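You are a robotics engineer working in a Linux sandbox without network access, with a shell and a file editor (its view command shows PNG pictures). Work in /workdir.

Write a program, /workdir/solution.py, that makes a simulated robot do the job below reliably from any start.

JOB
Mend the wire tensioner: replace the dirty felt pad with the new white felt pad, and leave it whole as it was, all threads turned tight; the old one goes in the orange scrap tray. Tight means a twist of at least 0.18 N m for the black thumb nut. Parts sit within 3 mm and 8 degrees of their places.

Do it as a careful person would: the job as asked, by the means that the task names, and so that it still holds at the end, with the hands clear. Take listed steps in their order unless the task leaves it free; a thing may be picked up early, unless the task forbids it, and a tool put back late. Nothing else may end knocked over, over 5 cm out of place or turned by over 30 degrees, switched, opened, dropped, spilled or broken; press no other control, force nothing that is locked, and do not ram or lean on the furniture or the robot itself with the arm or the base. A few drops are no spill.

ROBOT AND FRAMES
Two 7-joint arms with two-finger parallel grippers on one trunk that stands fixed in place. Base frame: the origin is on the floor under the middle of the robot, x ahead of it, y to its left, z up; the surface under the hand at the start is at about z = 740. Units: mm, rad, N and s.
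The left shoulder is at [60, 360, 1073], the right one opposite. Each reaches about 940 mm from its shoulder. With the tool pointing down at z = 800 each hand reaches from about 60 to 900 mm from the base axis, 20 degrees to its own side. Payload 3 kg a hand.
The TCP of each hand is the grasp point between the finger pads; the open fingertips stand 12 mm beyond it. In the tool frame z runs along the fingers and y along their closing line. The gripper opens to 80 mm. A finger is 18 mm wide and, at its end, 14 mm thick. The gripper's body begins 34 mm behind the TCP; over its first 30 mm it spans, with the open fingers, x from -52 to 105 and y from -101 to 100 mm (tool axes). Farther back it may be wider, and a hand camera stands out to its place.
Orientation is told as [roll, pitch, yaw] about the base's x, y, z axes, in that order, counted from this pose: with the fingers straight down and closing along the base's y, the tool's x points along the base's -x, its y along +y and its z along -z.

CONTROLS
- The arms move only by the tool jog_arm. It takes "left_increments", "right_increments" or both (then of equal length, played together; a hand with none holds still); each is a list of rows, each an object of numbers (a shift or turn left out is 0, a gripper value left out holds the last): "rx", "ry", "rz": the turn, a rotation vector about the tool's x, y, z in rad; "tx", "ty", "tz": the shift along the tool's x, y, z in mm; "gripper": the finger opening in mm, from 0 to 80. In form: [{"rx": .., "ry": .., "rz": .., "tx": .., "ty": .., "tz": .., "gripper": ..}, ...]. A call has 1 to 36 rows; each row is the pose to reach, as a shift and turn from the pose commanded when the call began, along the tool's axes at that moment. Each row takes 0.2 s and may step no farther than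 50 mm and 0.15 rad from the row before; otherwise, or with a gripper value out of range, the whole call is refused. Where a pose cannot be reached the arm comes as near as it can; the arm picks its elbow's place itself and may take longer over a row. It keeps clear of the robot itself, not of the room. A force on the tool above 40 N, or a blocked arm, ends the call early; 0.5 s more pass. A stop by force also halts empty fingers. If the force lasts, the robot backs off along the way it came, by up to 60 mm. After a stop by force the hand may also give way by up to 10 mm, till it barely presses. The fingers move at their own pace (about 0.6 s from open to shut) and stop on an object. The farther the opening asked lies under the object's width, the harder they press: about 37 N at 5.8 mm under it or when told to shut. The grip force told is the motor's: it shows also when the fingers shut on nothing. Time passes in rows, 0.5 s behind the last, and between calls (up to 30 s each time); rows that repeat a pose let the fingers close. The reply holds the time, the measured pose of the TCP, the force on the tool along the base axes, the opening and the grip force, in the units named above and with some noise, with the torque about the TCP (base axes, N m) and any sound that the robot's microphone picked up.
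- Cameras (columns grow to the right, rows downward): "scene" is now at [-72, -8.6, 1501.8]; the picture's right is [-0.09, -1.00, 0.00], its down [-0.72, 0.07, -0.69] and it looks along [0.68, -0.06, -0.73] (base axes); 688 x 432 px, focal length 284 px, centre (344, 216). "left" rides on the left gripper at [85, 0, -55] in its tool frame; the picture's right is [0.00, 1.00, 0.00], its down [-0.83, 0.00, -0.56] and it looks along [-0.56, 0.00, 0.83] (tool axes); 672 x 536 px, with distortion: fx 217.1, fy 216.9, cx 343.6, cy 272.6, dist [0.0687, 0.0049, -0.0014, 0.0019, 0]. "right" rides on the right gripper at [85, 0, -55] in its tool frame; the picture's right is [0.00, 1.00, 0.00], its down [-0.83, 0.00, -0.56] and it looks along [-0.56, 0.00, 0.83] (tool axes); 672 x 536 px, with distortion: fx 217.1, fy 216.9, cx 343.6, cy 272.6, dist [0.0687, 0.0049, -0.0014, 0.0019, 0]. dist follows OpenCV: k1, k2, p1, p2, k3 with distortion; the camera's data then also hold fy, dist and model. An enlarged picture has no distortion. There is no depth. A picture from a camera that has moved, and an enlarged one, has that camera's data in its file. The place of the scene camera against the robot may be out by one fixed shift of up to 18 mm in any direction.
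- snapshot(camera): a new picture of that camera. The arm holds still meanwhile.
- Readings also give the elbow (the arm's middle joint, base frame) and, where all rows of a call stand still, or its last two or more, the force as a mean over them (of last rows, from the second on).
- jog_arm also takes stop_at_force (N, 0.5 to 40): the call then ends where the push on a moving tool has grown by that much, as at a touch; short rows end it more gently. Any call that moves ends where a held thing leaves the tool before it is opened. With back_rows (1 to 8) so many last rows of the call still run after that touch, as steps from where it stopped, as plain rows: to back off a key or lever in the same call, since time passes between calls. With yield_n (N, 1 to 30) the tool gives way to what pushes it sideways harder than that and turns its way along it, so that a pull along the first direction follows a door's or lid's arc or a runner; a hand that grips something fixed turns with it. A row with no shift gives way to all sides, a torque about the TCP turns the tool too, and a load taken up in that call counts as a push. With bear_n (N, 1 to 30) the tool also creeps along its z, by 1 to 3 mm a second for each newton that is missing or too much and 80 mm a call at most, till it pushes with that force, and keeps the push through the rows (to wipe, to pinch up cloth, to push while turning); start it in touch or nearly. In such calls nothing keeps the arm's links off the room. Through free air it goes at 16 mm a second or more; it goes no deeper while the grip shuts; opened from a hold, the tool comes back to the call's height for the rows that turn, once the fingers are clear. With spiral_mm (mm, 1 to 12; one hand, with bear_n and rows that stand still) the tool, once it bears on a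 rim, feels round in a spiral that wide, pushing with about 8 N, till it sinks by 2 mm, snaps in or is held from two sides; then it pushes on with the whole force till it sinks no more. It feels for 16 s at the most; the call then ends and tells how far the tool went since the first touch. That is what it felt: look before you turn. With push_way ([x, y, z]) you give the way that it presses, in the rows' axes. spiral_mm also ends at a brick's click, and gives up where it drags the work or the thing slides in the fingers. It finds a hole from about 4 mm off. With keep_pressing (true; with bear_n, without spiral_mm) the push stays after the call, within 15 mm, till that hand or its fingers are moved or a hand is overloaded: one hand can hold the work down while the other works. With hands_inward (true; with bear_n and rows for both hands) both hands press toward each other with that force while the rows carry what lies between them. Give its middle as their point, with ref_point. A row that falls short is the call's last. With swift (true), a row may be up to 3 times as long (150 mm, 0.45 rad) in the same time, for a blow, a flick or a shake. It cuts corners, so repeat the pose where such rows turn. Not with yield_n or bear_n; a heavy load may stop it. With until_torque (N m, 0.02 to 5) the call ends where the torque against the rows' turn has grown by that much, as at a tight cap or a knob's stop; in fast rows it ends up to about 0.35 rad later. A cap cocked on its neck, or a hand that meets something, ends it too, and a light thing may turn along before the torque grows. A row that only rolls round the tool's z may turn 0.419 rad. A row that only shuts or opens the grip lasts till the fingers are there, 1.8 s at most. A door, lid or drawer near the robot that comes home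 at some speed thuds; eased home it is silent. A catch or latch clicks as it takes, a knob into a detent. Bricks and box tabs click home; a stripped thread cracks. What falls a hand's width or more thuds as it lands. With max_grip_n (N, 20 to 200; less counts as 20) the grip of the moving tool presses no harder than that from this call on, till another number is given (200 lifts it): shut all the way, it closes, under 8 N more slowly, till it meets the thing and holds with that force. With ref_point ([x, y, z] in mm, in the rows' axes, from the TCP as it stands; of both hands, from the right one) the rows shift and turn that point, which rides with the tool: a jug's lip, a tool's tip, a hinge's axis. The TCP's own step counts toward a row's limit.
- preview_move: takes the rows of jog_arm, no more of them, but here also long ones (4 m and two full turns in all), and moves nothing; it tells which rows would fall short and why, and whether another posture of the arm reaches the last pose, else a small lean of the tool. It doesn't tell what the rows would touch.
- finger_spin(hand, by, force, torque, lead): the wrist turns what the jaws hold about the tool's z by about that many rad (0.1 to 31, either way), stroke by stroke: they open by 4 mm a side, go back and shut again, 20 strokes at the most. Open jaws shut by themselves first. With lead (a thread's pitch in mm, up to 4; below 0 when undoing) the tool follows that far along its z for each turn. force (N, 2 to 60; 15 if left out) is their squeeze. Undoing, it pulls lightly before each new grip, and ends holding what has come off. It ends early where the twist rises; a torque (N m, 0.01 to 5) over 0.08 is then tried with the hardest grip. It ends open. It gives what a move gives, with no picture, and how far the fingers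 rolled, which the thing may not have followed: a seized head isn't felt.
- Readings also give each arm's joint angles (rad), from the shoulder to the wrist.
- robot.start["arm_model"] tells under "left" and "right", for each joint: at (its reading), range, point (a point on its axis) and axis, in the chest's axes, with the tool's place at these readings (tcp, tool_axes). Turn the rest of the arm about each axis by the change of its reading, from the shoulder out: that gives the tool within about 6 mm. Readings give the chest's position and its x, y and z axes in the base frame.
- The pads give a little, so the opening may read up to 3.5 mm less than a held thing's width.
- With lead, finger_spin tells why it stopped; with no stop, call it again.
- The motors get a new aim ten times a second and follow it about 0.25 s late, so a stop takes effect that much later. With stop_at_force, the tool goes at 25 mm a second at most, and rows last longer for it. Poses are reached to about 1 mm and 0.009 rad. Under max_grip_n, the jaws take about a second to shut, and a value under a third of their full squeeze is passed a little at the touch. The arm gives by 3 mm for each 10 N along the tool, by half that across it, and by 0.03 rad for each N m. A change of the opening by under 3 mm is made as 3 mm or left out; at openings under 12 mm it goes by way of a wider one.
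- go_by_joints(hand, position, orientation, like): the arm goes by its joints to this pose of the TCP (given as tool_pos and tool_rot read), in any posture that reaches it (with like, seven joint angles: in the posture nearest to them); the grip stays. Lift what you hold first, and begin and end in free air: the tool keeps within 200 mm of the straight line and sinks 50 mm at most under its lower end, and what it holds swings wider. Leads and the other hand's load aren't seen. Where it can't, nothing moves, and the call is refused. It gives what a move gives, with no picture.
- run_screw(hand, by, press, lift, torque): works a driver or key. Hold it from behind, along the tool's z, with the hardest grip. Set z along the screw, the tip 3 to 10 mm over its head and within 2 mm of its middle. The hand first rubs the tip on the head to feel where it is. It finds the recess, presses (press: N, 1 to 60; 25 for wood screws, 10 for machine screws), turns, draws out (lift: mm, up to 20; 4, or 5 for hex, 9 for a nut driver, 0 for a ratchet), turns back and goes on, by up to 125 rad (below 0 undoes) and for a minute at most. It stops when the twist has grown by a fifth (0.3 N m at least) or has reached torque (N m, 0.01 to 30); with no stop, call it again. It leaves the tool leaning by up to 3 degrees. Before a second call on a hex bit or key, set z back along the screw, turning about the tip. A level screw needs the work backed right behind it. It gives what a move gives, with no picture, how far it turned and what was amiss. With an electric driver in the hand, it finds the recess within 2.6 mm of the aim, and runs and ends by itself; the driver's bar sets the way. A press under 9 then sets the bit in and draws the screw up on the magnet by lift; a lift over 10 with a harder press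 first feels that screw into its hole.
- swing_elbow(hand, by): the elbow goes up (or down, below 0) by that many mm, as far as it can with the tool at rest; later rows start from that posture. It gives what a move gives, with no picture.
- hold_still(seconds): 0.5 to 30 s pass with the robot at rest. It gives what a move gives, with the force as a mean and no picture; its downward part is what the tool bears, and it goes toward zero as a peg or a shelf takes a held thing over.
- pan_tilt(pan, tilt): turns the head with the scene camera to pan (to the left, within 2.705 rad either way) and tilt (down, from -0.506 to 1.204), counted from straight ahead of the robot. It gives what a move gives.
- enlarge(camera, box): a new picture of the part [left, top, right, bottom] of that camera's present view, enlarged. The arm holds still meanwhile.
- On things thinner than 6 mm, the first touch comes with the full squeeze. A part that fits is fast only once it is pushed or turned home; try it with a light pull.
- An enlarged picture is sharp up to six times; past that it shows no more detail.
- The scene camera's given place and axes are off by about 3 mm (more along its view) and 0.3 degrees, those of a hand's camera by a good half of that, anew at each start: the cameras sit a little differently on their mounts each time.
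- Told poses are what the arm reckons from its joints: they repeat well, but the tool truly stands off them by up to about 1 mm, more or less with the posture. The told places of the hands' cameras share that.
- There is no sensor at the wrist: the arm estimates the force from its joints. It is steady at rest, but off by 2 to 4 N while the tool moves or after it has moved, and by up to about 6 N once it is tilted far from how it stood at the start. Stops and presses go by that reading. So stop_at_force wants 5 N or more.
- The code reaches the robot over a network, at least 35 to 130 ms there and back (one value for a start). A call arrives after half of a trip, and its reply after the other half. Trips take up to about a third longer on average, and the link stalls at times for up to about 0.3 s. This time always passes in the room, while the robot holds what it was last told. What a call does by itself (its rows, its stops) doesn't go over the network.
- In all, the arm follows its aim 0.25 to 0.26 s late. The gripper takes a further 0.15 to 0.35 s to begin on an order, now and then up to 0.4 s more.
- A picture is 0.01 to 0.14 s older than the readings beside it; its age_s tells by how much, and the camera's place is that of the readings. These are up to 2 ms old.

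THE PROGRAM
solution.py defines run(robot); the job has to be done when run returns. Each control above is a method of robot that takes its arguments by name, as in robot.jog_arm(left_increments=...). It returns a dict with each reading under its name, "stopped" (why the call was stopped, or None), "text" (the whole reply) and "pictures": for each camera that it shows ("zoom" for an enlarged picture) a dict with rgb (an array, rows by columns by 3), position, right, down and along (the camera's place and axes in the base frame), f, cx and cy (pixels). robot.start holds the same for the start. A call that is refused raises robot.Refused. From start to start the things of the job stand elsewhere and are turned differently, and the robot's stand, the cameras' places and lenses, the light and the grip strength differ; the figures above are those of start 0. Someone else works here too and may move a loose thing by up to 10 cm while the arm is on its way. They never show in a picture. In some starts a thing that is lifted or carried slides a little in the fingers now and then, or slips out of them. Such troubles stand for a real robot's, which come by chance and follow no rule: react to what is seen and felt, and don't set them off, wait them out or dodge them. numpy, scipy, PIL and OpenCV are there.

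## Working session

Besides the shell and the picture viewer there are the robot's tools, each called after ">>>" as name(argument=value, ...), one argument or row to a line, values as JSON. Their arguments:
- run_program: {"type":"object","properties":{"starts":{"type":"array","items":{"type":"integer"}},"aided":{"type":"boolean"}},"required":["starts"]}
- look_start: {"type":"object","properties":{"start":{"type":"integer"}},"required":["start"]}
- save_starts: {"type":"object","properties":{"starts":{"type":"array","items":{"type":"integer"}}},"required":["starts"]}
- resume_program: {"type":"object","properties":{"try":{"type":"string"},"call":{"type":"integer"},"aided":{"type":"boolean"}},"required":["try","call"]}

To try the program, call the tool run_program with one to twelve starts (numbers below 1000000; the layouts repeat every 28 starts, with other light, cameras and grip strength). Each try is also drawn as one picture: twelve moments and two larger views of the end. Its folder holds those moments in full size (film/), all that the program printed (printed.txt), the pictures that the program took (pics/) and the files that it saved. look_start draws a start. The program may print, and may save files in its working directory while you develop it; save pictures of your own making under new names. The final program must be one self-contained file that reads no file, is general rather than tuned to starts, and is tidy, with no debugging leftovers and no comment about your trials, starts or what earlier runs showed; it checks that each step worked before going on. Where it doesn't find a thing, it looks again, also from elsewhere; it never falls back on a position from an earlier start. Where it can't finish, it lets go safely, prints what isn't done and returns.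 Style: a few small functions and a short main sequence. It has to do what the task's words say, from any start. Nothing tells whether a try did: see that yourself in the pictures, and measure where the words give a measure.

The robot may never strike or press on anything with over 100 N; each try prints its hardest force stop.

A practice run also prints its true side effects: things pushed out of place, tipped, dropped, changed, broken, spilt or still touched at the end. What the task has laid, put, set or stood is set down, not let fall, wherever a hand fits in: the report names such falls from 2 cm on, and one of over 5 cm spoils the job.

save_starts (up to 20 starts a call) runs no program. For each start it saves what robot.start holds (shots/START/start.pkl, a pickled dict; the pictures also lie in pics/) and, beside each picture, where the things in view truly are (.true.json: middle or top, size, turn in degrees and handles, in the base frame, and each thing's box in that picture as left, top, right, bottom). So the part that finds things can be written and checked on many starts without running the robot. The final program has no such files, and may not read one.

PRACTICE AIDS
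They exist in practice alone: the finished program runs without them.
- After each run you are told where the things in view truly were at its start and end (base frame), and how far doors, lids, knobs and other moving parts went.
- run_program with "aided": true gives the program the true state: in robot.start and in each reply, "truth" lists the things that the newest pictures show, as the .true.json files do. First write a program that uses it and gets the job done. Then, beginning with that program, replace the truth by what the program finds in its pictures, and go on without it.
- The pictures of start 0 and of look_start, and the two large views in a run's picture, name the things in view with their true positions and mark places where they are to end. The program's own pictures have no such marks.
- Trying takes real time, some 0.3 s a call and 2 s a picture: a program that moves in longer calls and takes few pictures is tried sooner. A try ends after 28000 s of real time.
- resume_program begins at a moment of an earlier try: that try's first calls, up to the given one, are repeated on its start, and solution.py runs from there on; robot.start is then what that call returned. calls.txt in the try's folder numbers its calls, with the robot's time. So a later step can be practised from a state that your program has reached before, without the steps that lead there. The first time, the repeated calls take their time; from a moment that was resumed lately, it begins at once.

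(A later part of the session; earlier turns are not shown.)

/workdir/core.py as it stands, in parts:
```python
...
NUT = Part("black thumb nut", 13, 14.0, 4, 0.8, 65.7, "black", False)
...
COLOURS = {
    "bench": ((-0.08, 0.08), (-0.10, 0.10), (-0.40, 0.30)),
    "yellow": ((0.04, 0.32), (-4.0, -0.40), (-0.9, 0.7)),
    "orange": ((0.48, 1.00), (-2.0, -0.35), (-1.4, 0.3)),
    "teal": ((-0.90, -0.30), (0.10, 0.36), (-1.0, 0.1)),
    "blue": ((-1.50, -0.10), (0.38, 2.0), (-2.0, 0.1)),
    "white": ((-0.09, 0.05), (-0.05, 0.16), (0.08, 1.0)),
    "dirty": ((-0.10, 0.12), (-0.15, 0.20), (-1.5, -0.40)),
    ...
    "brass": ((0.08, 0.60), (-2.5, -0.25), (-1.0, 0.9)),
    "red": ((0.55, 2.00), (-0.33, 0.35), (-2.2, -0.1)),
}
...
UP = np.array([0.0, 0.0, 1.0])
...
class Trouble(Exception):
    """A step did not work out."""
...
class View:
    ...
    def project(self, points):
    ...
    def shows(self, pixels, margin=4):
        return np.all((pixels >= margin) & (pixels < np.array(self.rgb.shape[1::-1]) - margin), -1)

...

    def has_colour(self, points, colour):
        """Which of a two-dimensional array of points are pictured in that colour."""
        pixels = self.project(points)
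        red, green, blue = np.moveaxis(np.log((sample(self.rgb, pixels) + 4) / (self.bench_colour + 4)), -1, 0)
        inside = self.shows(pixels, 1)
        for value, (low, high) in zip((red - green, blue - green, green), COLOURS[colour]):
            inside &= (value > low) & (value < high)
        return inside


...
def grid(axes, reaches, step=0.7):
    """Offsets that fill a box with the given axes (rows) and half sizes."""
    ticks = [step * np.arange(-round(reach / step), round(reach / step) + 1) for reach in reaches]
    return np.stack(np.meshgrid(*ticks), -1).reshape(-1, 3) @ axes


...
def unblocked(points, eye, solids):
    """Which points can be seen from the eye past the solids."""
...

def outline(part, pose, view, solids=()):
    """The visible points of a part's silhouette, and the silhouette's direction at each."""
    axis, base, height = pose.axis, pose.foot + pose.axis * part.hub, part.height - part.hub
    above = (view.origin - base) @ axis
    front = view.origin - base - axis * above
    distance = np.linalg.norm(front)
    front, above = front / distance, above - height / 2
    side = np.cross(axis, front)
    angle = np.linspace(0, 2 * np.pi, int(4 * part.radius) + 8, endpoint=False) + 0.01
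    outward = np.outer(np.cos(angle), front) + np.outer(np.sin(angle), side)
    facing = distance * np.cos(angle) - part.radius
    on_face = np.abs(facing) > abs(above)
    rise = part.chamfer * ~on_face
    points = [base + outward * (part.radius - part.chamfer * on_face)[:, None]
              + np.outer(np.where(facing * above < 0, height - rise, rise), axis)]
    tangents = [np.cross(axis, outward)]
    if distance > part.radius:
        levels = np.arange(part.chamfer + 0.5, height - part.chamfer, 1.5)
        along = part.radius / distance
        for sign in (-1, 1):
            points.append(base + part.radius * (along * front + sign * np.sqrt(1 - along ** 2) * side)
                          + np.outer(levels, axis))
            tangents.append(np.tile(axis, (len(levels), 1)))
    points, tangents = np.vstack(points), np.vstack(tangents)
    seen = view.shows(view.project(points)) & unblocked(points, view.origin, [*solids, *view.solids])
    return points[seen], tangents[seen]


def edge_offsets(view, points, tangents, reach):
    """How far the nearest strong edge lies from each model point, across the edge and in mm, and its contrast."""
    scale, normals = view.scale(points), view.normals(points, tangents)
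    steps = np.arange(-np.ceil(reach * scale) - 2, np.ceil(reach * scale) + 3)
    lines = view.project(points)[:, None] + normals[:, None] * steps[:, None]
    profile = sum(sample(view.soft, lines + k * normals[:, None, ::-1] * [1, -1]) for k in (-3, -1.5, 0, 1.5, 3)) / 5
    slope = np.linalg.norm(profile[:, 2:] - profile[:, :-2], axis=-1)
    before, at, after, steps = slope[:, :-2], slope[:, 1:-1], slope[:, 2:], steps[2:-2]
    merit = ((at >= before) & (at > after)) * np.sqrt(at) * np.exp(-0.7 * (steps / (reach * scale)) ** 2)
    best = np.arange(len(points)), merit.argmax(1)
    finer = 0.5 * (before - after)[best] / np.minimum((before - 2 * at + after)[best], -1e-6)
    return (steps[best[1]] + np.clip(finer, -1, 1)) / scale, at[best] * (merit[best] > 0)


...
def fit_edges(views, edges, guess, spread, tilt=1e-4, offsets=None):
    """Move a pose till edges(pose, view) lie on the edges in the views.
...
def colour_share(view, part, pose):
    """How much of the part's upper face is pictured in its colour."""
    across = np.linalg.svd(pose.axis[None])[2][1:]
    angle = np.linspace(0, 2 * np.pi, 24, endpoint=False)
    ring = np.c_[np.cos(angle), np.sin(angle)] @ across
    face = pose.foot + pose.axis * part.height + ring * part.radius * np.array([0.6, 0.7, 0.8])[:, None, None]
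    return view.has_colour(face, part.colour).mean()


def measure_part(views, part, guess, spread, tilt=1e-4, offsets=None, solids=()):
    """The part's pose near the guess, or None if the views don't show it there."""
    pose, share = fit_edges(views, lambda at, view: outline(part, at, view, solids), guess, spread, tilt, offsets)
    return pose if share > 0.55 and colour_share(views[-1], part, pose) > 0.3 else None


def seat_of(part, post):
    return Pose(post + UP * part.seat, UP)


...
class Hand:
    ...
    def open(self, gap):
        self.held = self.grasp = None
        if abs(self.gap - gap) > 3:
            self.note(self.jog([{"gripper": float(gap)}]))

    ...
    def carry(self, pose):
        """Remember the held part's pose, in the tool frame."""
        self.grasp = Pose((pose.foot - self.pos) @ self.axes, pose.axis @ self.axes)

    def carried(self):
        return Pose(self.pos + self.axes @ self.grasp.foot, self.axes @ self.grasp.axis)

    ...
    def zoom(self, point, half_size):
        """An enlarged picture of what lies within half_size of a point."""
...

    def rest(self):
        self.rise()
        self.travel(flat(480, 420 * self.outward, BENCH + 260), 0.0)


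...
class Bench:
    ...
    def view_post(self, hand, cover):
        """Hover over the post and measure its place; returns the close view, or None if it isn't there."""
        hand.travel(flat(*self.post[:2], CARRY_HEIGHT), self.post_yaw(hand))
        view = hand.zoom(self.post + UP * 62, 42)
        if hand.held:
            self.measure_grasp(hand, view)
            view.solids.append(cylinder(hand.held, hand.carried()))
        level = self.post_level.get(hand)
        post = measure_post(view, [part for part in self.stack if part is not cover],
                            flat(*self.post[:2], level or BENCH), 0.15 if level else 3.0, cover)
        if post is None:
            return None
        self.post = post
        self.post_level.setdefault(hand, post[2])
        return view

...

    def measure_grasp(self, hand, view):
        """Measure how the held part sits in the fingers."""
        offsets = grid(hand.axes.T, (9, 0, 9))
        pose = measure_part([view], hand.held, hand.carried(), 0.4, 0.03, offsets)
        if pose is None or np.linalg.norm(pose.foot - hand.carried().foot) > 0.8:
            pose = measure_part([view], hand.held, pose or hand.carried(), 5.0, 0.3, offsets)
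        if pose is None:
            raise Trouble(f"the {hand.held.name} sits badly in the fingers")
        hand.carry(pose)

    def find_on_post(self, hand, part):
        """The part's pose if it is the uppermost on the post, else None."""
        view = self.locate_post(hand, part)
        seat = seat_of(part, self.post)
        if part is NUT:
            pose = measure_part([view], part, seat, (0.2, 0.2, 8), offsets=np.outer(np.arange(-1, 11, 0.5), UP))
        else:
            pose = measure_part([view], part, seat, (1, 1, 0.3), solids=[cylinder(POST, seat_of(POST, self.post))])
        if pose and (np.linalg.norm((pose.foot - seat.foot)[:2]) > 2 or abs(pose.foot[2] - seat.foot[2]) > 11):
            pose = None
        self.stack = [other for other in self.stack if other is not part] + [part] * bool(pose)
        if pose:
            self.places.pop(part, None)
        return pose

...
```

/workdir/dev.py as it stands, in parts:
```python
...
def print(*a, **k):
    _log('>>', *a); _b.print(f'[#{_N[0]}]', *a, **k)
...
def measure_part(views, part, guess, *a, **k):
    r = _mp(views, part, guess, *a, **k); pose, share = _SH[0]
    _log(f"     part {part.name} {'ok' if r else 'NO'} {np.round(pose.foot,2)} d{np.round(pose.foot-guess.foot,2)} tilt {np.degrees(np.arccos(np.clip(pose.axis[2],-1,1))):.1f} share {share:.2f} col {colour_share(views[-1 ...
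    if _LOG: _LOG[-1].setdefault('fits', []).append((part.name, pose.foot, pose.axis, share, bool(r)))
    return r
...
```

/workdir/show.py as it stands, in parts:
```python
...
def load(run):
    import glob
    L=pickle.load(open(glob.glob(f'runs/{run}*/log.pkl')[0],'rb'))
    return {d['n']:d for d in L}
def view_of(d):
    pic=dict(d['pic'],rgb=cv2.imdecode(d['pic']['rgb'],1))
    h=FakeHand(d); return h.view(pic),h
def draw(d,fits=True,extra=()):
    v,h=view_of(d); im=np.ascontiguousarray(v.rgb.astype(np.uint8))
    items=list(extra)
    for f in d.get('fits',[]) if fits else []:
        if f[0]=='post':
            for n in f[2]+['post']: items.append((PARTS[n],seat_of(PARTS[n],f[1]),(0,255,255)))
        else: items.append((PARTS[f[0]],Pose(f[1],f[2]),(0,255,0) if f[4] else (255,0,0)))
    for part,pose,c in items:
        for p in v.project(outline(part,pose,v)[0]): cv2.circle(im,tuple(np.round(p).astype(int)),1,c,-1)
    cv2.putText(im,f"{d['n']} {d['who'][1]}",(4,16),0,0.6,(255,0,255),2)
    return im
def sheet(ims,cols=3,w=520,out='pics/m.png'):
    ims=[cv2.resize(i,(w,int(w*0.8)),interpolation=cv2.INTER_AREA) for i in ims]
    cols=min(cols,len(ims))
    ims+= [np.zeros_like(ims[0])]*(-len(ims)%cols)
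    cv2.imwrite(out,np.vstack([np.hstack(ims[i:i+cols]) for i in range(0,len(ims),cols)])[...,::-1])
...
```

View /workdir/pics/m.png

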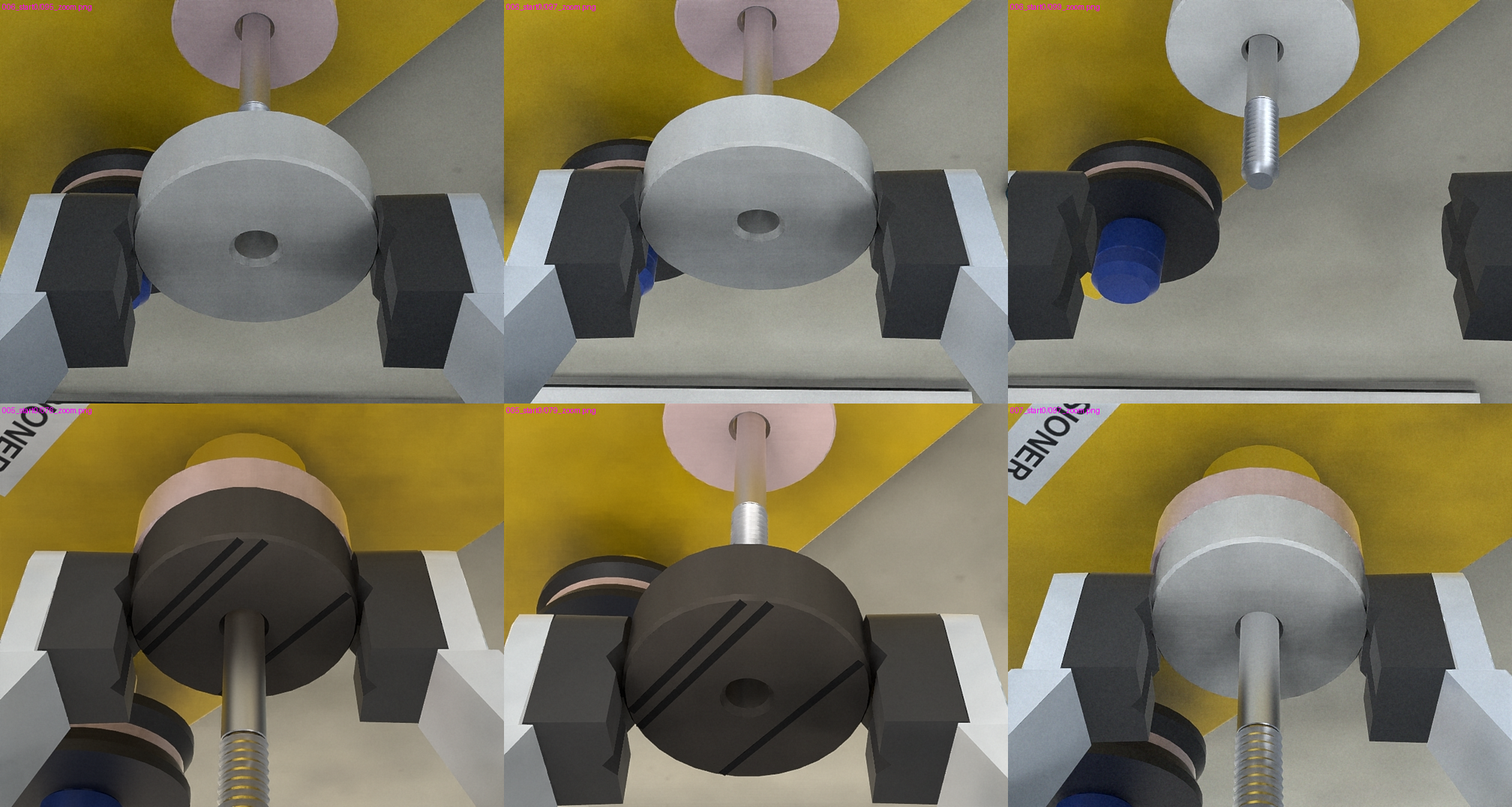

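```bash
cd /workdir; python3 - <<'E'
s=open('core.py').read()
old=s[s.index('def outline('):s.index('def edge_offsets(')]
new='''def outline(part, pose, view, solids=(), squash=np.eye(3)):
    """The visible points of a part's silhouette, and the silhouette's direction at each."""
    axis, base, height = pose.axis, pose.axis * part.hub, part.height - part.hub
    eye = np.linalg.solve(squash, view.origin - pose.foot) - base
    front = eye - axis * (eye @ axis)
    distance = np.linalg.norm(front)
    front, above = front / distance, eye @ axis - height / 2
    side = np.cross(axis, front)
    angle = np.linspace(0, 2 * np.pi, int(4 * part.radius) + 8, endpoint=False) + 0.01
    outward = np.outer(np.cos(angle), front) + np.outer(np.sin(angle), side)
    facing = distance * np.cos(angle) - part.radius
    on_face = np.abs(facing) > abs(above)
    rise = part.chamfer * ~on_face
    points = [outward * (part.radius - part.chamfer * on_face)[:, None]
              + np.outer(np.where(facing * above < 0, height - rise, rise), axis)]
    tangents = [np.cross(axis, outward)]
    if distance > part.radius:
        levels = np.arange(part.chamfer + 0.5, height - part.chamfer, 1.5)
        along = part.radius / distance
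        for sign in (-1, 1):
            points.append(part.radius * (along * front + sign * np.sqrt(1 - along ** 2) * side) + np.outer(levels, axis))
            tangents.append(np.tile(axis, (len(levels), 1)))
    points, tangents = pose.foot + (base + np.vstack(points)) @ squash, np.vstack(tangents) @ squash
    seen = view.shows(view.project(points)) & unblocked(points, view.origin, [*solids, *view.solids])
    return points[seen], tangents[seen]


'''
s=s.replace(old,new)
s=s.replace('''def measure_part(views, part, guess, spread, tilt=1e-4, offsets=None, solids=()):
    """The part's pose near the guess, or None if the views don't show it there."""
    pose, share = fit_edges(views, lambda at, view: outline(part, at, view, solids), guess, spread, tilt, offsets)
''','''def measure_part(views, part, guess, spread, tilt=1e-4, offsets=None, **shape):
    """The part's pose near the guess, or None if the views don't show it there."""
    pose, share = fit_edges(views, lambda at, view: outline(part, at, view, **shape), guess, spread, tilt, offsets)
''')
s=s.replace('''        view = hand.zoom(self.post + UP * 62, 42)
        if hand.held:
            self.measure_grasp(hand, view)
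''','''        view = hand.zoom(self.post + UP * 62, 42)
        if hand.held:
            hand.measure_grasp()
''')
old=s[s.index('    def measure_grasp('):s.index('    def find_on_post(')]
s=s.replace(old,'')
s=s.replace('''    def rest(self):''','''    def measure_grasp(self):
        """Measure how the held part sits in the fingers; a soft one is squeezed to the width of their gap."""
        part, before, closing = self.held, self.carried(), self.axes[:, 1]
        view = self.zoom(before.foot + before.axis * part.height / 2, part.radius + 10)
        squash = np.eye(3) - part.soft * (1 - self.gap / (2 * part.radius)) * np.outer(closing, closing)
        offsets = grid(self.axes.T, (9, 0, 9))
        pose = measure_part([view], part, before, 0.4, 0.03, squash=squash)
        if pose is None or np.linalg.norm(pose.foot - before.foot) > 0.8:
            pose = measure_part([view], part, before, 5.0, 0.3, offsets, squash=squash)
        if pose is None:
            raise Trouble(f"the {part.name} sits badly in the fingers")
        self.carry(pose)

    def rest(self):''')
s=s.replace('''    "white": ((-0.09, 0.05), (-0.05, 0.16), (0.08, 1.0)),''','''    "white": ((-0.09, 0.05), (-0.05, 0.16), (0.08, 1.0)),''')
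s=s.replace('''    def has_colour(self, points, colour):
        """Which of a two-dimensional array of points are pictured in that colour."""''','''    def has_colour(self, points, colour, shade=0.0):
        """Which of a two-dimensional array of points are pictured in that colour, or darker by up to the shade."""''')
s=s.replace('''        for value, (low, high) in zip((red - green, blue - green, green), COLOURS[colour]):
            inside &= (value > low) & (value < high)''','''        for value, (low, high), slack in zip((red - green, blue - green, green), COLOURS[colour], (0, 0, shade)):
            inside &= (value > low - slack) & (value < high)''')
s=s.replace("view.has_colour(face, part.colour).mean()","view.has_colour(face, part.colour, shade=0.5).mean()")
s=s.replace('''    "red": ((0.55, 2.00)''','''    "red": ((0.40, 2.00)''')
open('core.py','w').write(s)
s=open('dev.py').read()
s=s.replace("append((part.name, pose.foot, pose.axis, share, bool(r)))","append((part.name, pose.foot, pose.axis, share, bool(r), k.get('squash', np.eye(3))))")
open('dev.py','w').write(s)
s=open('show.py').read()
s=s.replace("(0,255,255)))","(0,255,255),np.eye(3)))").replace("(255,0,0)))","(255,0,0),f[5] if len(f)>5 else np.eye(3)))").replace("for part,pose,c in items","for part,pose,c,S in items").replace("outline(part,pose,v)[0]","outline(part,pose,v,(),S)[0]")
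open('show.py','w').write(s)
E
cat core.py dev.py > solution.py
```

```text
(no output)
```

>>> run_program(
  starts=[0,3,12],
  aided=true,
)

```text
start 0: the program ran to its end; ended at 667 s after 225 calls; force stops 0; side effects: none; picture: runs/014_start0/film.png
truly, at the start (base frame, mm): tensioner plate middle [633.0, 72.0, 777.0], turned -41.0 degrees; pink wear disc middle [603.0, 98.0, 770.0], turned -41.0 degrees; white felt pad middle [641.0, 258.0, 750.0], turned -100.0 degrees; brass pressure disc middle [603.0, 98.0, 787.0], turned -41.0 degrees; red spring bush middle [603.0, 98.0, 799.0], turned -41.0 degrees; large wire pulley middle [665.0, 66.0, 774.0], turned -41.0 degrees; small wire pulley middle [676.0, 11.0, 774.0], turned -41.0 degrees; black thumb nut middle [603.0, 98.0, 813.0], turned -41.0 degrees; blue axle cap middle [665.0, 66.0, 788.0], turned -41.0 degrees; blue axle cap middle [676.0, 11.0, 788.0], turned -41.0 degrees; dirty felt pad middle [603.0, 98.0, 778.0], turned -41.0 degrees; orange scrap tray top [646.0, -287.0, 744.0], turned -71.0 degrees; spares board middle [641.0, 258.0, 743.0], turned -100.0 degrees; orange scrap tray middle [646.0, -287.0, 751.0], turned -71.0 degrees; tensioner leaflet middle [910.0, -26.0, 873.0], turned -91.0 degrees; blue work t-shirt middle [919.0, -391.0, 786.0], its own corners (two of the hem, then the upper outer ends) [[1017.0, -434.0, 742.0], [985.0, -416.0, 741.0], [1016.0, -351.0, 770.0], [1015.0, -366.0, 744.0]], the middle of its top edge [860.0, -369.0, 818.0], 12% lying open
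truly, at the end (base frame, mm): tensioner plate middle [632.0, 72.0, 777.0], turned -41.0 degrees; pink wear disc middle [602.0, 99.0, 770.0], turned -40.0 degrees; white felt pad middle [603.0, 99.0, 778.0], turned -100.0 degrees; brass pressure disc middle [602.0, 99.0, 787.0], turned -41.0 degrees; red spring bush middle [602.0, 99.0, 799.0], turned -41.0 degrees; large wire pulley middle [664.0, 66.0, 774.0], turned -41.0 degrees; small wire pulley middle [676.0, 11.0, 774.0], turned -41.0 degrees; black thumb nut middle [602.0, 99.0, 813.0], turned -56.0 degrees; blue axle cap middle [664.0, 66.0, 788.0], turned -41.0 degrees; blue axle cap middle [676.0, 11.0, 788.0], turned -41.0 degrees; dirty felt pad middle [650.0, -291.0, 748.0], turned -42.0 degrees; orange scrap tray top [646.0, -286.0, 744.0], turned -71.0 degrees; orange scrap tray middle [646.0, -286.0, 751.0], turned -71.0 degrees; spares board middle [641.0, 258.0, 743.0], turned -100.0 degrees
[#225] Done.

start 3: the program ran to its end; ended at 749 s after 328 calls; force stops 0; side effects: none; picture: runs/014_start3/film.png
truly, at the start (base frame, mm): tensioner plate middle [722.0, 14.0, 777.0], turned -97.0 degrees; pink wear disc middle [727.0, 54.0, 770.0], turned -97.0 degrees; white felt pad middle [667.0, 297.0, 750.0], turned -91.0 degrees; brass pressure disc middle [727.0, 54.0, 787.0], turned -97.0 degrees; red spring bush middle [727.0, 54.0, 799.0], turned -97.0 degrees; large wire pulley middle [734.0, -15.0, 774.0], turned -97.0 degrees; small wire pulley middle [695.0, -56.0, 774.0], turned -97.0 degrees; black thumb nut middle [727.0, 54.0, 813.0], turned -97.0 degrees; blue axle cap middle [734.0, -15.0, 788.0], turned -97.0 degrees; blue axle cap middle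 [695.0, -56.0, 788.0], turned -97.0 degrees; dirty felt pad middle [727.0, 54.0, 778.0], turned -97.0 degrees; orange scrap tray top [649.0, -232.0, 744.0], turned -78.0 degrees; spares board middle [667.0, 297.0, 743.0], turned -91.0 degrees; orange scrap tray middle [649.0, -232.0, 751.0], turned -78.0 degrees; tensioner leaflet middle [910.0, 64.0, 873.0], turned -85.0 degrees
truly, at the end (base frame, mm): tensioner plate middle [722.0, 14.0, 777.0], turned -97.0 degrees; pink wear disc middle [727.0, 54.0, 770.0], turned -98.0 degrees; white felt pad middle [727.0, 54.0, 778.0], turned -47.0 degrees; brass pressure disc middle [727.0, 54.0, 787.0], turned -98.0 degrees; red spring bush middle [727.0, 54.0, 799.0], turned -96.0 degrees; large wire pulley middle [734.0, -15.0, 774.0], turned -97.0 degrees; small wire pulley middle [695.0, -56.0, 774.0], turned -97.0 degrees; black thumb nut middle [727.0, 54.0, 813.0], turned -108.0 degrees; blue axle cap middle [734.0, -15.0, 788.0], turned -97.0 degrees; blue axle cap middle [695.0, -56.0, 788.0], turned -97.0 degrees; dirty felt pad middle [651.0, -233.0, 748.0], turned -144.0 degrees; orange scrap tray top [649.0, -232.0, 744.0], turned -78.0 degrees; orange scrap tray middle [649.0, -232.0, 751.0], turned -78.0 degrees
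[#208] screw_on, black thumb nut: the thumb nut is not down on the bush
[#219] screw_on, black thumb nut: the thumb nut is not down on the bush
[#247] screw_on, black thumb nut: the black thumb nut is not found
[#274] screw_on, black thumb nut: the black thumb nut is not found
[#301] screw_on, black thumb nut: the black thumb nut is not found
[#328] screw_on, black thumb nut: the black thumb nut is not found
Traceback (most recent call last):
  File "solution.py", line 955, in run
    _core_run(_Spy(robot))
    ~~~~~~~~~^^^^^^^^^^^^^
  File "solution.py", line 891, in run
    attempt(step, bench, hand, part)
    ~~~~~~~^^^^^^^^^^^^^^^^^^^^^^^^^
  File "solution.py", line 870, in attempt
    raise Trouble(f"{step.__name__} failed for the {part.name}")
<run_path>.Trouble: screw_on failed for the black thumb nut

start 12: the program ran to its end; ended at 696 s after 217 calls; force stops 0; side effects: none; picture: runs/014_start12/film.png
truly, at the start (base frame, mm): tensioner plate middle [409.0, -165.0, 777.0], turned -121.0 degrees; pink wear disc middle [430.0, -131.0, 770.0], turned -121.0 degrees; white felt pad middle [590.0, 173.0, 750.0], turned -92.0 degrees; brass pressure disc middle [430.0, -131.0, 787.0], turned -121.0 degrees; red spring bush middle [430.0, -131.0, 799.0], turned -121.0 degrees; large wire pulley middle [409.0, -198.0, 774.0], turned -121.0 degrees; small wire pulley middle [356.0, -219.0, 774.0], turned -121.0 degrees; black thumb nut middle [430.0, -131.0, 813.0], turned -121.0 degrees; blue axle cap middle [409.0, -198.0, 788.0], turned -121.0 degrees; blue axle cap middle [356.0, -219.0, 788.0], turned -121.0 degrees; dirty felt pad middle [430.0, -131.0, 778.0], turned -121.0 degrees; orange scrap tray top [601.0, -324.0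, 744.0], turned -81.0 degrees; orange scrap tray middle [601.0, -324.0, 751.0], turned -81.0 degrees; spares board middle [590.0, 173.0, 743.0], turned -92.0 degrees; tensioner leaflet middle [863.0, -31.0, 873.0], turned -94.0 degrees
truly, at the end (base frame, mm): tensioner plate middle [409.0, -164.0, 777.0], turned -120.0 degrees; pink wear disc middle [429.0, -130.0, 770.0], turned -121.0 degrees; white felt pad middle [429.0, -130.0, 778.0], turned -84.0 degrees; brass pressure disc middle [429.0, -129.0, 787.0], turned -121.0 degrees; red spring bush middle [429.0, -129.0, 799.0], turned -121.0 degrees; large wire pulley middle [408.0, -196.0, 774.0], turned -120.0 degrees; small wire pulley middle [357.0, -218.0, 774.0], turned -120.0 degrees; black thumb nut middle [429.0, -129.0, 813.0], turned 22.0 degrees; blue axle cap middle [409.0, -196.0, 788.0], turned -120.0 degrees; blue axle cap middle [356.0, -218.0, 788.0], turned -120.0 degrees; dirty felt pad middle [602.0, -324.0, 748.0], turned -144.0 degrees; orange scrap tray top [602.0, -324.0, 744.0], turned -81.0 degrees; orange scrap tray middle [602.0, -324.0, 751.0], turned -81.0 degrees; spares board middle [590.0, 173.0, 743.0], turned -92.0 degrees; blue work t-shirt middle [869.0, -441.0, 786.0], its own corners (two of the hem, then the upper outer ends) [[967.0, -484.0, 742.0], [935.0, -466.0, 741.0], [966.0, -401.0, 770.0], [965.0, -416.0, 744.0]], the middle of its top edge [810.0, -419.0, 818.0], 12% lying open
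[#217] Done.
```

```bash
cd /workdir; grep -n "slide_on\|screw_on\|spin\|>>" runs/014_start3/log.txt | sed -n 1,5p >/dev/null; awk '/#184 /,/#222 /' runs/014_start3/log.txt | cut -c1-260; echo; for s in 0 12; do grep  "spin\|spiral" runs/014_start$s/log.txt | cut -c1-300; echo; done; python3 show.py 014_start3 208 219 203 
```

```text
  #184 472.6 enla zoom<view_post<locate_post<find_on_post l [727.0, 53.8, 850.0] y-0.131 gap 36.1 g0.1   
     post n3 ok [727.57  53.46 740.02] d[ 0.45 -0.45 -0.  ] share 0.82 TRUE [727.0, 54.0, 770.0] tilt 0 z[766.0, 774.0]
     part red spring bush ok [727.84  53.74 791.72] d[ 0.26  0.28 -0.  ] tilt 0.0 share 1.00 col 0.85 TRUE [727.0, 54.0, 799.0] tilt 0 z[792.0, 806.0]
  #185 474.7 jog_ go<travel<find_at<find l [629.8, 93.3, 849.9] y0.0 gap 36.1 g0.1   
  #186 477.8 jog_ lower<travel<find_at<find l [630.1, 92.4, 799.3] y-0.002 gap 36.1 g0.1 {'stop_at_force': 7.0}  
  #187 477.8 enla zoom<find_at<find<screw_on l [630.1, 92.4, 799.3] y-0.002 gap 36.1 g0.1   
     part black thumb nut ok [629.58  92.87 740.77] d[ 0.12 -0.07  0.09] tilt 0.0 share 1.00 col 1.00 TRUE [630.0, 93.0, 747.0] tilt 0 z[740.0, 754.0]
  #188 479.0 jog_ open<take_hold<fetch<screw_on l [630.1, 92.5, 799.4] y-0.002 gap 42.1 g0.1   
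  #189 480.0 jog_ go<align<take_hold<fetch l [630.1, 92.4, 799.4] y-0.002 gap 42.1 g0.1   
  #190 481.1 jog_ go<align<take_hold<fetch l [629.6, 92.8, 799.3] y-0.002 gap 42.1 g0.1   
  #191 483.7 jog_ lower<take_hold<fetch<screw_on l [629.4, 93.1, 754.6] y-0.002 gap 42.1 g0.1 {'stop_at_force': 7.0}  
  #192 483.7 enla zoom<take_hold<fetch<screw_on l [629.4, 93.1, 754.6] y-0.002 gap 42.1 g0.1   
     part black thumb nut ok [628.94  93.03 740.61] d[-0.64  0.17 -0.17] tilt 0.0 share 0.97 col 1.00 TRUE [630.0, 93.0, 747.0] tilt 0 z[740.0, 754.0]
  #193 485.4 jog_ grip<take_hold<fetch<screw_on l [629.6, 93.2, 754.9] y-0.002 gap 24.8 g33.2 {'max_grip_n': 35}  
  #194 487.6 jog_ go<rise<fetch<screw_on l [629.0, 92.6, 850.0] y-0.002 gap 24.8 g33.8   
  #195 489.9 jog_ go<travel<view_post<locate_post l [726.7, 53.8, 851.0] y0.787 gap 24.8 g33.3   
  #196 489.9 enla zoom<view_post<locate_post<slide_on l [726.7, 53.8, 851.0] y0.787 gap 24.8 g33.3   
  #197 489.9 enla zoom<measure_grasp<view_post<locate_post l [726.7, 53.8, 851.0] y0.787 gap 24.8 g33.3   
     part black thumb nut ok [726.51  53.49 837.02] d[0.06 0.26 0.31] tilt 0.3 share 1.00 col 1.00 TRUE [727.0, 55.0, 843.0] tilt 0 z[836.0, 850.0]
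     post n4 ok [727.45  53.77 740.03] d[-0.12  0.31  0.01] share 0.84 TRUE [727.0, 54.0, 770.0] tilt 0 z[766.0, 774.0]
  #198 491.4 jog_ go<align<slide_on<screw_on l [727.7, 54.1, 831.7] y0.785 gap 24.8 g32.9   
  #199 493.8 jog_ lower<slide_on<screw_on l [727.5, 53.9, 828.2] y0.785 gap 24.8 g33.0 {'stop_at_force': 5.0} STOP  8 (left hand): the force on the tool changed by as much as was asked; 
  #200 495.2 jog_ lower<slide_on<screw_on l [726.8, 53.7, 826.5] y0.785 gap 24.8 g33.4 {'stop_at_force': 5.0} STOP  4 (left hand): the force on the tool changed by as much as was asked; 
  #201 496.6 jog_ lower<slide_on<screw_on l [726.8, 53.7, 826.5] y0.785 gap 24.8 g33.7 {'stop_at_force': 5.0} STOP  3 (left hand): the force on the tool changed by as much as was asked; 
  #202 563.0 fing spin<screw_on l [726.7, 53.8, 823.4] y2.771 gap 38.9 g0.1 {'by': 20.0, 'lead': 1.0, 'force': 25, 'torque': 0.12}  ['fingers rolled: 20.001', 'strokes: 7']
  #203 626.0 fing spin<screw_on l [726.8, 53.9, 821.8] y2.241 gap 38.9 g0.2 {'by': 20.0, 'lead': 1.0, 'force': 25, 'torque': 0.12}  ['fingers rolled: 16.232', 'strokes: 6']
  #204 650.4 fing spin<screw_on l [726.6, 53.9, 821.8] y-2.405 gap 38.9 g0.0 {'by': 20.0, 'lead': 1.0, 'force': 25, 'torque': 0.12} STOP the twist at the wrist rose to the torque asked for ['fingers rolled: 1.117', 'strokes: 3']
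  #205 651.9 jog_ open<screw_on l [726.7, 53.9, 821.8] y-2.405 gap 41.9 g0.2   
  #206 653.1 jog_ go<rise<travel<view_post l [726.3, 53.4, 850.3] y-2.407 gap 41.9 g0.1   
  #207 654.4 jog_ go<travel<view_post<locate_post l [727.7, 53.6, 849.7] y-2.223 gap 41.9 g0.0   
  #208 654.4 enla zoom<view_post<locate_post<find_on_post l [727.7, 53.6, 849.7] y-2.223 gap 41.9 g0.0   
     post n4 ok [726.87  53.04 740.02] d[-0.58 -0.73 -0.  ] share 0.81 TRUE [727.0, 54.0, 770.0] tilt 0 z[766.0, 774.0]
     part black thumb nut NO [726.84  53.06 805.5 ] d[-0.03  0.02 -0.22] tilt 0.0 share 0.54 col 1.00 TRUE [727.0, 54.0, 813.0] tilt 0 z[806.0, 820.0]
>> screw_on, black thumb nut: the thumb nut is not down on the bush
  #209 659.4 jog_ go<travel<view_post<locate_post l [727.2, 53.4, 850.0] y0.133 gap 41.9 g0.1   
  #210 659.4 enla zoom<view_post<locate_post<find_on_post l [727.2, 53.4, 850.0] y0.133 gap 41.9 g0.1   
     post n4 ok [727.41  53.27 740.02] d[ 0.54  0.23 -0.  ] share 0.88 TRUE [727.0, 54.0, 770.0] tilt 0 z[766.0, 774.0]
     part black thumb nut ok [727.4   53.36 805.6 ] d[-0.01  0.09 -0.12] tilt 0.0 share 0.69 col 1.00 TRUE [727.0, 54.0, 813.0] tilt 0 z[806.0, 820.0]
  #211 660.7 jog_ go<align<take_hold<screw_on l [727.0, 53.6, 849.7] y0.131 gap 41.9 g0.0   
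  #212 661.8 jog_ go<align<take_hold<screw_on l [727.1, 53.5, 850.2] y0.131 gap 41.9 g0.1   
  #213 664.0 jog_ lower<take_hold<screw_on l [727.2, 53.3, 817.9] y0.131 gap 41.9 g0.0 {'stop_at_force': 7.0}  
  #214 664.0 enla zoom<take_hold<screw_on l [727.2, 53.3, 817.9] y0.131 gap 41.9 g0.0   
     part black thumb nut ok [726.72  53.86 805.65] d[-0.68  0.5   0.05] tilt 0.0 share 0.78 col 1.00 TRUE [727.0, 54.0, 813.0] tilt 0 z[806.0, 820.0]
  #215 665.7 jog_ grip<take_hold<screw_on l [727.1, 53.8, 817.8] y0.131 gap 24.9 g33.4 {'max_grip_n': 35}  
  #216 677.5 fing spin<screw_on l [727.1, 53.9, 817.7] y0.107 gap 39.0 g0.0 {'by': 20.0, 'lead': 1.0, 'force': 25, 'torque': 0.12} STOP the twist at the wrist rose to the torque asked for ['fingers rolled: 0.035', 'strokes: 2']
  #217 679.0 jog_ go<rise<travel<view_post l [727.1, 54.1, 850.0] y0.107 gap 39.0 g0.0   
  #218 681.0 jog_ go<travel<view_post<locate_post l [727.7, 53.3, 850.1] y0.789 gap 39.0 g0.1   
  #219 681.0 enla zoom<view_post<locate_post<find_on_post l [727.7, 53.3, 850.1] y0.789 gap 39.0 g0.1   
     post n4 ok [727.33  53.35 740.01] d[-0.08  0.08 -0.01] share 0.92 TRUE [727.0, 54.0, 770.0] tilt 0 z[766.0, 774.0]
     part black thumb nut NO [727.32  53.37 805.74] d[-0.01  0.01  0.02] tilt 0.0 share 0.54 col 1.00 TRUE [727.0, 54.0, 813.0] tilt 0 z[806.0, 820.0]
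>> screw_on, black thumb nut: the thumb nut is not down on the bush
  #220 682.6 jog_ open<recover l [727.7, 53.5, 850.1] y0.787 gap 44.0 g0.1   
  #221 685.4 jog_ go<travel<survey<views l [489.5, 59.6, 1100.4] y0.0 gap 44.0 g0.1   
  #222 685.4 snap look<survey<views<sightings l [489.5, 59.6, 1100.4] y0.0 gap 44.0 g0.1   

  #22 89.2 fing spin<unscrew<fetch<take_off l [603.1, 98.2, 822.0] y1.92 gap 39.2 g0.1 {'by': -20.0, 'lead': -1.0, 'force': 30}  ['fingers rolled: -14.486', 'strokes: 6']
  #23 164.2 fing spin<unscrew<fetch<take_off l [602.9, 97.8, 826.8] y1.929 gap 39.2 g0.0 {'by': -20.0, 'lead': -1.0, 'force': 30}  ['fingers rolled: -15.708', 'strokes: 6']
  #24 209.7 fing spin<unscrew<fetch<take_off l [602.4, 99.3, 834.1] y1.929 gap 24.9 g28.5 {'by': -20.0, 'lead': -1.0, 'force': 30} STOP it has come off its thread and is still held ['fingers rolled: -9.425', 'strokes: 4']
  #140 388.6 jog_ slide_on<put_on l [603.0, 98.4, 786.9] y0.002 gap 30.8 g18.5 {'bear_n': 8, 'spiral_mm': 3} STOP  3 (left hand): it sank and bears again, or is held from two sides;  ['the left tool went since the first touch: [-2.8, 0.7, -40.9]']
  #185 449.4 jog_ slide_on<put_on l [603.1, 98.4, 805.0] y-0.003 gap 19.1 g36.9 {'bear_n': 8, 'spiral_mm': 3} STOP  3 (left hand): it sank and bears again, or is held from two sides;  ['the left tool went since the first touch: [-0.4, 0.1, -21.5]']
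  #209 481.6 jog_ slide_on<screw_on l [601.2, 98.4, 826.8] y-0.003 gap 24.9 g36.9 {'bear_n': 8, 'spiral_mm': 3} STOP  3 (left hand): it sank and bears again, or is held from two sides;  ['the left tool went since the first touch: [-2.4, 0.1, -3.1]']
  #210 548.2 fing spin<screw_on l [602.4, 97.8, 823.5] y1.976 gap 38.9 g0.1 {'by': 20.0, 'lead': 1.0, 'force': 25, 'torque': 0.12}  ['fingers rolled: 20.001', 'strokes: 7']
  #211 612.3 fing spin<screw_on l [601.9, 97.7, 821.9] y1.967 gap 38.9 g0.1 {'by': 20.0, 'lead': 1.0, 'force': 25, 'torque': 0.12}  ['fingers rolled: 15.708', 'strokes: 6']
  #212 637.6 fing spin<screw_on l [602.0, 97.9, 821.9] y-2.173 gap 39.2 g0.0 {'by': 20.0, 'lead': 1.0, 'force': 25, 'torque': 0.12} STOP the twist at the wrist rose to the torque asked for ['fingers rolled: 1.937', 'strokes: 3']
  #222 659.6 fing spin<screw_on l [602.5, 98.6, 815.1] y-2.772 gap 38.7 g0.1 {'by': 1.5, 'lead': 1.0, 'force': 60, 'torque': 0.261} STOP the twist at the wrist rose to the torque asked for ['fingers rolled: 0.192', 'strokes: 2']

  #21 83.9 fing spin<unscrew<fetch<take_off l [430.1, -130.5, 821.7] y1.447 gap 38.9 g0.0 {'by': -20.0, 'lead': -1.0, 'force': 30}  ['fingers rolled: -13.614', 'strokes: 5']
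  #22 159.2 fing spin<unscrew<fetch<take_off l [429.7, -131.2, 826.4] y1.454 gap 38.9 g0.0 {'by': -20.0, 'lead': -1.0, 'force': 30}  ['fingers rolled: -15.708', 'strokes: 6']
  #23 218.6 fing spin<unscrew<fetch<take_off l [430.5, -130.5, 834.3] y1.457 gap 24.9 g26.4 {'by': -20.0, 'lead': -1.0, 'force': 30} STOP it has come off its thread and is still held ['fingers rolled: -12.566', 'strokes: 5']
  #134 402.6 jog_ slide_on<put_on l [429.9, -131.0, 787.7] y0.393 gap 30.8 g19.4 {'bear_n': 8, 'spiral_mm': 3} STOP  3 (left hand): it sank and bears again, or is held from two sides;  ['the left tool went since the first touch: [-0.7, 0.0, -39.6]']
  #201 508.2 jog_ slide_on<screw_on l [430.3, -130.1, 826.1] y0.391 gap 24.9 g32.3 {'bear_n': 8, 'spiral_mm': 3} STOP  3 (left hand): it sank and bears again, or is held from two sides;  ['the left tool went since the first touch: [-0.9, 0.7, -2.1]']
  #202 574.3 fing spin<screw_on l [429.6, -130.2, 821.3] y2.367 gap 39.2 g0.1 {'by': 20.0, 'lead': 1.0, 'force': 25, 'torque': 0.12}  ['fingers rolled: 20.001', 'strokes: 7']
  #203 637.8 fing spin<screw_on l [429.0, -129.3, 817.4] y1.489 gap 39.2 g0.1 {'by': 20.0, 'lead': 1.0, 'force': 25, 'torque': 0.12}  ['fingers rolled: 16.581', 'strokes: 6']
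  #204 663.0 fing spin<screw_on l [428.1, -129.2, 817.2] y-3.044 gap 39.2 g0.2 {'by': 20.0, 'lead': 1.0, 'force': 25, 'torque': 0.12} STOP the twist at the wrist rose to the torque asked for ['fingers rolled: 1.1', 'strokes: 3']
  #214 687.1 fing spin<screw_on l [428.4, -129.2, 815.1] y-2.562 gap 38.6 g0.0 {'by': 1.5, 'lead': 1.0, 'force': 60, 'torque': 0.261} STOP the twist at the wrist rose to the torque asked for ['fingers rolled: 0.14', 'strokes: 2']
Traceback (most recent call last):
  File "/workdir/show.py", line 37, in <module>
    else: ims.append(draw(L[int(a)],fits))
                          ~^^^^^^^^
KeyError: 203
```

```bash
cd /workdir; python3 show.py -n 014_start3 208 219 210 196 197 187; grep -h "part\|post n" runs/014_*/log.txt | grep share | awk '{for(i=1;i<=NF;i++) if($i=="share") print ($1=="post"?"post":$2), $(i+1)}' | sort | awk '{a[$1]=a[$1]" "$2} END{for(k in a) print k, a[k]}'
```

```text
dirty  0.91 0.97 1.00 1.00 1.00 1.00 1.00 1.00 1.00
red  0.85 0.97 0.98 0.98 0.98 0.98 0.98 1.00 1.00 1.00 1.00 1.00 1.00 1.00 1.00 1.00 1.00 1.00 1.00 1.00 1.00
white  0.46 0.62 0.65 0.91 0.94 0.96 0.97 0.97 0.97 0.98 0.98 0.99 1.00 1.00 1.00 1.00
post  0.67 0.71 0.71 0.71 0.71 0.72 0.73 0.76 0.76 0.76 0.80 0.81 0.82 0.82 0.84 0.86 0.88 0.88 0.88 0.89 0.89 0.89 0.90 0.90 0.91 0.92 0.92 0.92 0.93 0.94 0.94 0.96 0.96 0.96 0.97 0.98 0.98 0.98 0.99 0.99 0.99 0.99 1.00 1.00
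black  0.14 0.14 0.17 0.19 0.19 0.19 0.19 0.21 0.21 0.21 0.21 0.22 0.22 0.24 0.24 0.24 0.24 0.24 0.24 0.24 0.25 0.25 0.25 0.25 0.25 0.25 0.25 0.25 0.26 0.26 0.26 0.26 0.26 0.26 0.28 0.28 0.29 0.29 0.29 0.29 0.31 0.31 0.31 0.32 0.32 0.33 0.33 0.33 0.33 0.33 0.33 0.35 0.35 0.35 0.35 0.38 0.38 0.38 0.38 0.38 0.38 0.38 0.39 0.39 0.39 0.40 0.42 0.42 0.54 0.54 0.69 0.78 0.78 0.79 0.83 0.89 0.93 0.93 0.97 0.97 0.99 0.99 0.99 0.99 0.99 1.00 1.00 1.00 1.00 1.00 1.00 1.00 1.00 1.00
brass  0.85 0.94 0.95 0.96 0.97 0.97 0.98 0.99 0.99 0.99 0.99 0.99 1.00 1.00 1.00 1.00 1.00 1.00 1.00 1.00 1.00
```

View /workdir/pics/m.png

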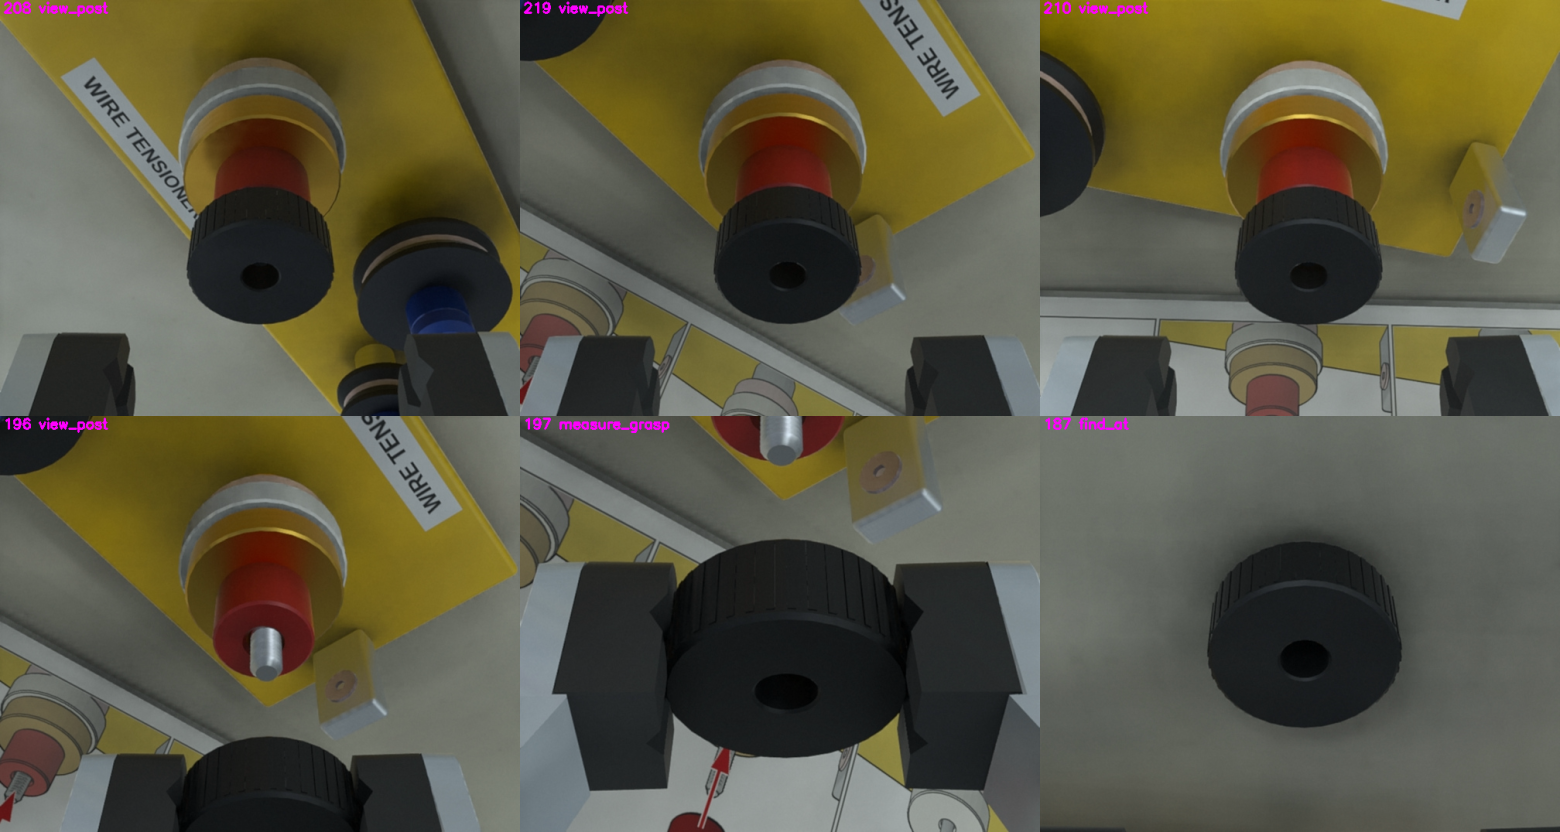

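```bash
cd /workdir; cat > t7.py <<'E'
from show import *
L=load('014_start3')
ims=[]
for n in (208,219):
    d=L[n]; im=draw(d); ims.append(cv2.resize(im[50:450,110:610],None,fx=1.5,fy=1.5))
    v,h=view_of(d); post=d['fits'][0][1]
    for sp in (0.2,0.5,1,3):
        pose,share=fit_edges([v],lambda at,view: outline(NUT,at,view),seat_of(NUT,post),(sp,sp,8),offsets=np.outer(np.arange(-1, 11, 0.5), UP))
        print(n,sp,np.round(pose.foot-seat_of(NUT,post).foot,2),share)
L2=load('014_start0')
for n,d in L2.items():
    if d['who'][1]=='measure_grasp' and d['held']=='white felt pad': ims.append(draw(d)); print(n,[(np.round(f[1],2),f[3]) for f in d['fits']])
for n,d in L.items():
    if d['who'][1]=='measure_grasp' and d['held']=='white felt pad': ims.append(draw(d)); print(n,[(np.round(f[1],2),f[3]) for f in d['fits']])
sheet(ims,2,750)
E
python3 t7.py; grep -A4 "measure_grasp" runs/014_*/log.txt | grep white | cut -c1-220
```

```text
208 0.2 [-0.03  0.01 -0.22] 0.5277777777777778
208 0.5 [-0.24  0.31 -0.1 ] 0.8194444444444444
208 1 [0.06 0.92 0.42] 1.0
208 3 [0.17 1.09 0.62] 1.0
219 0.2 [-0.01  0.01  0.02] 0.5277777777777778
219 0.5 [-0.5   0.19  0.16] 1.0
219 1 [-0.67  0.07  0.36] 1.0
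219 3 [-0.74  0.01  0.46] 1.0
135 [(array([602.54,  98.22, 836.43]), np.float64(0.46153846153846156)), (array([600.23,  98.27, 838.77]), np.float64(0.961038961038961)), (array([603.04,  98.21, 739.2 ]), np.float64(0.7132867132867133))]
131 [(array([727.53,  54.42, 836.02]), np.float64(0.6153846153846154)), (array([727.03,  53.36, 740.  ]), np.float64(0.7272727272727273))]
runs/014_start0/log.txt-     part white felt pad NO [602.54  98.22 836.43] d[ 0.09 -0.03  0.11] tilt 0.8 share 0.46 col 0.85 TRUE [602.0, 98.0, 842.0] tilt 0 z[837.0, 846.0]
runs/014_start0/log.txt-     part white felt pad ok [600.23  98.27 838.77] d[-2.22  0.02  2.45] tilt 1.2 share 0.96 col 0.83 TRUE [602.0, 98.0, 842.0] tilt 0 z[837.0, 846.0]
runs/014_start12/log.txt-     part white felt pad ok [ 430.26 -132.18  835.74] d[0.05 0.15 0.2 ] tilt 0.7 share 0.65 col 0.82 TRUE [430.0, -131.0, 842.0] tilt 1 z[837.0, 846.0]
runs/014_start3/log.txt-     part white felt pad ok [727.53  54.42 836.02] d[-0.04  0.14  0.13] tilt 1.0 share 0.62 col 0.82 TRUE [727.0, 55.0, 841.0] tilt 1 z[836.0, 846.0]
```

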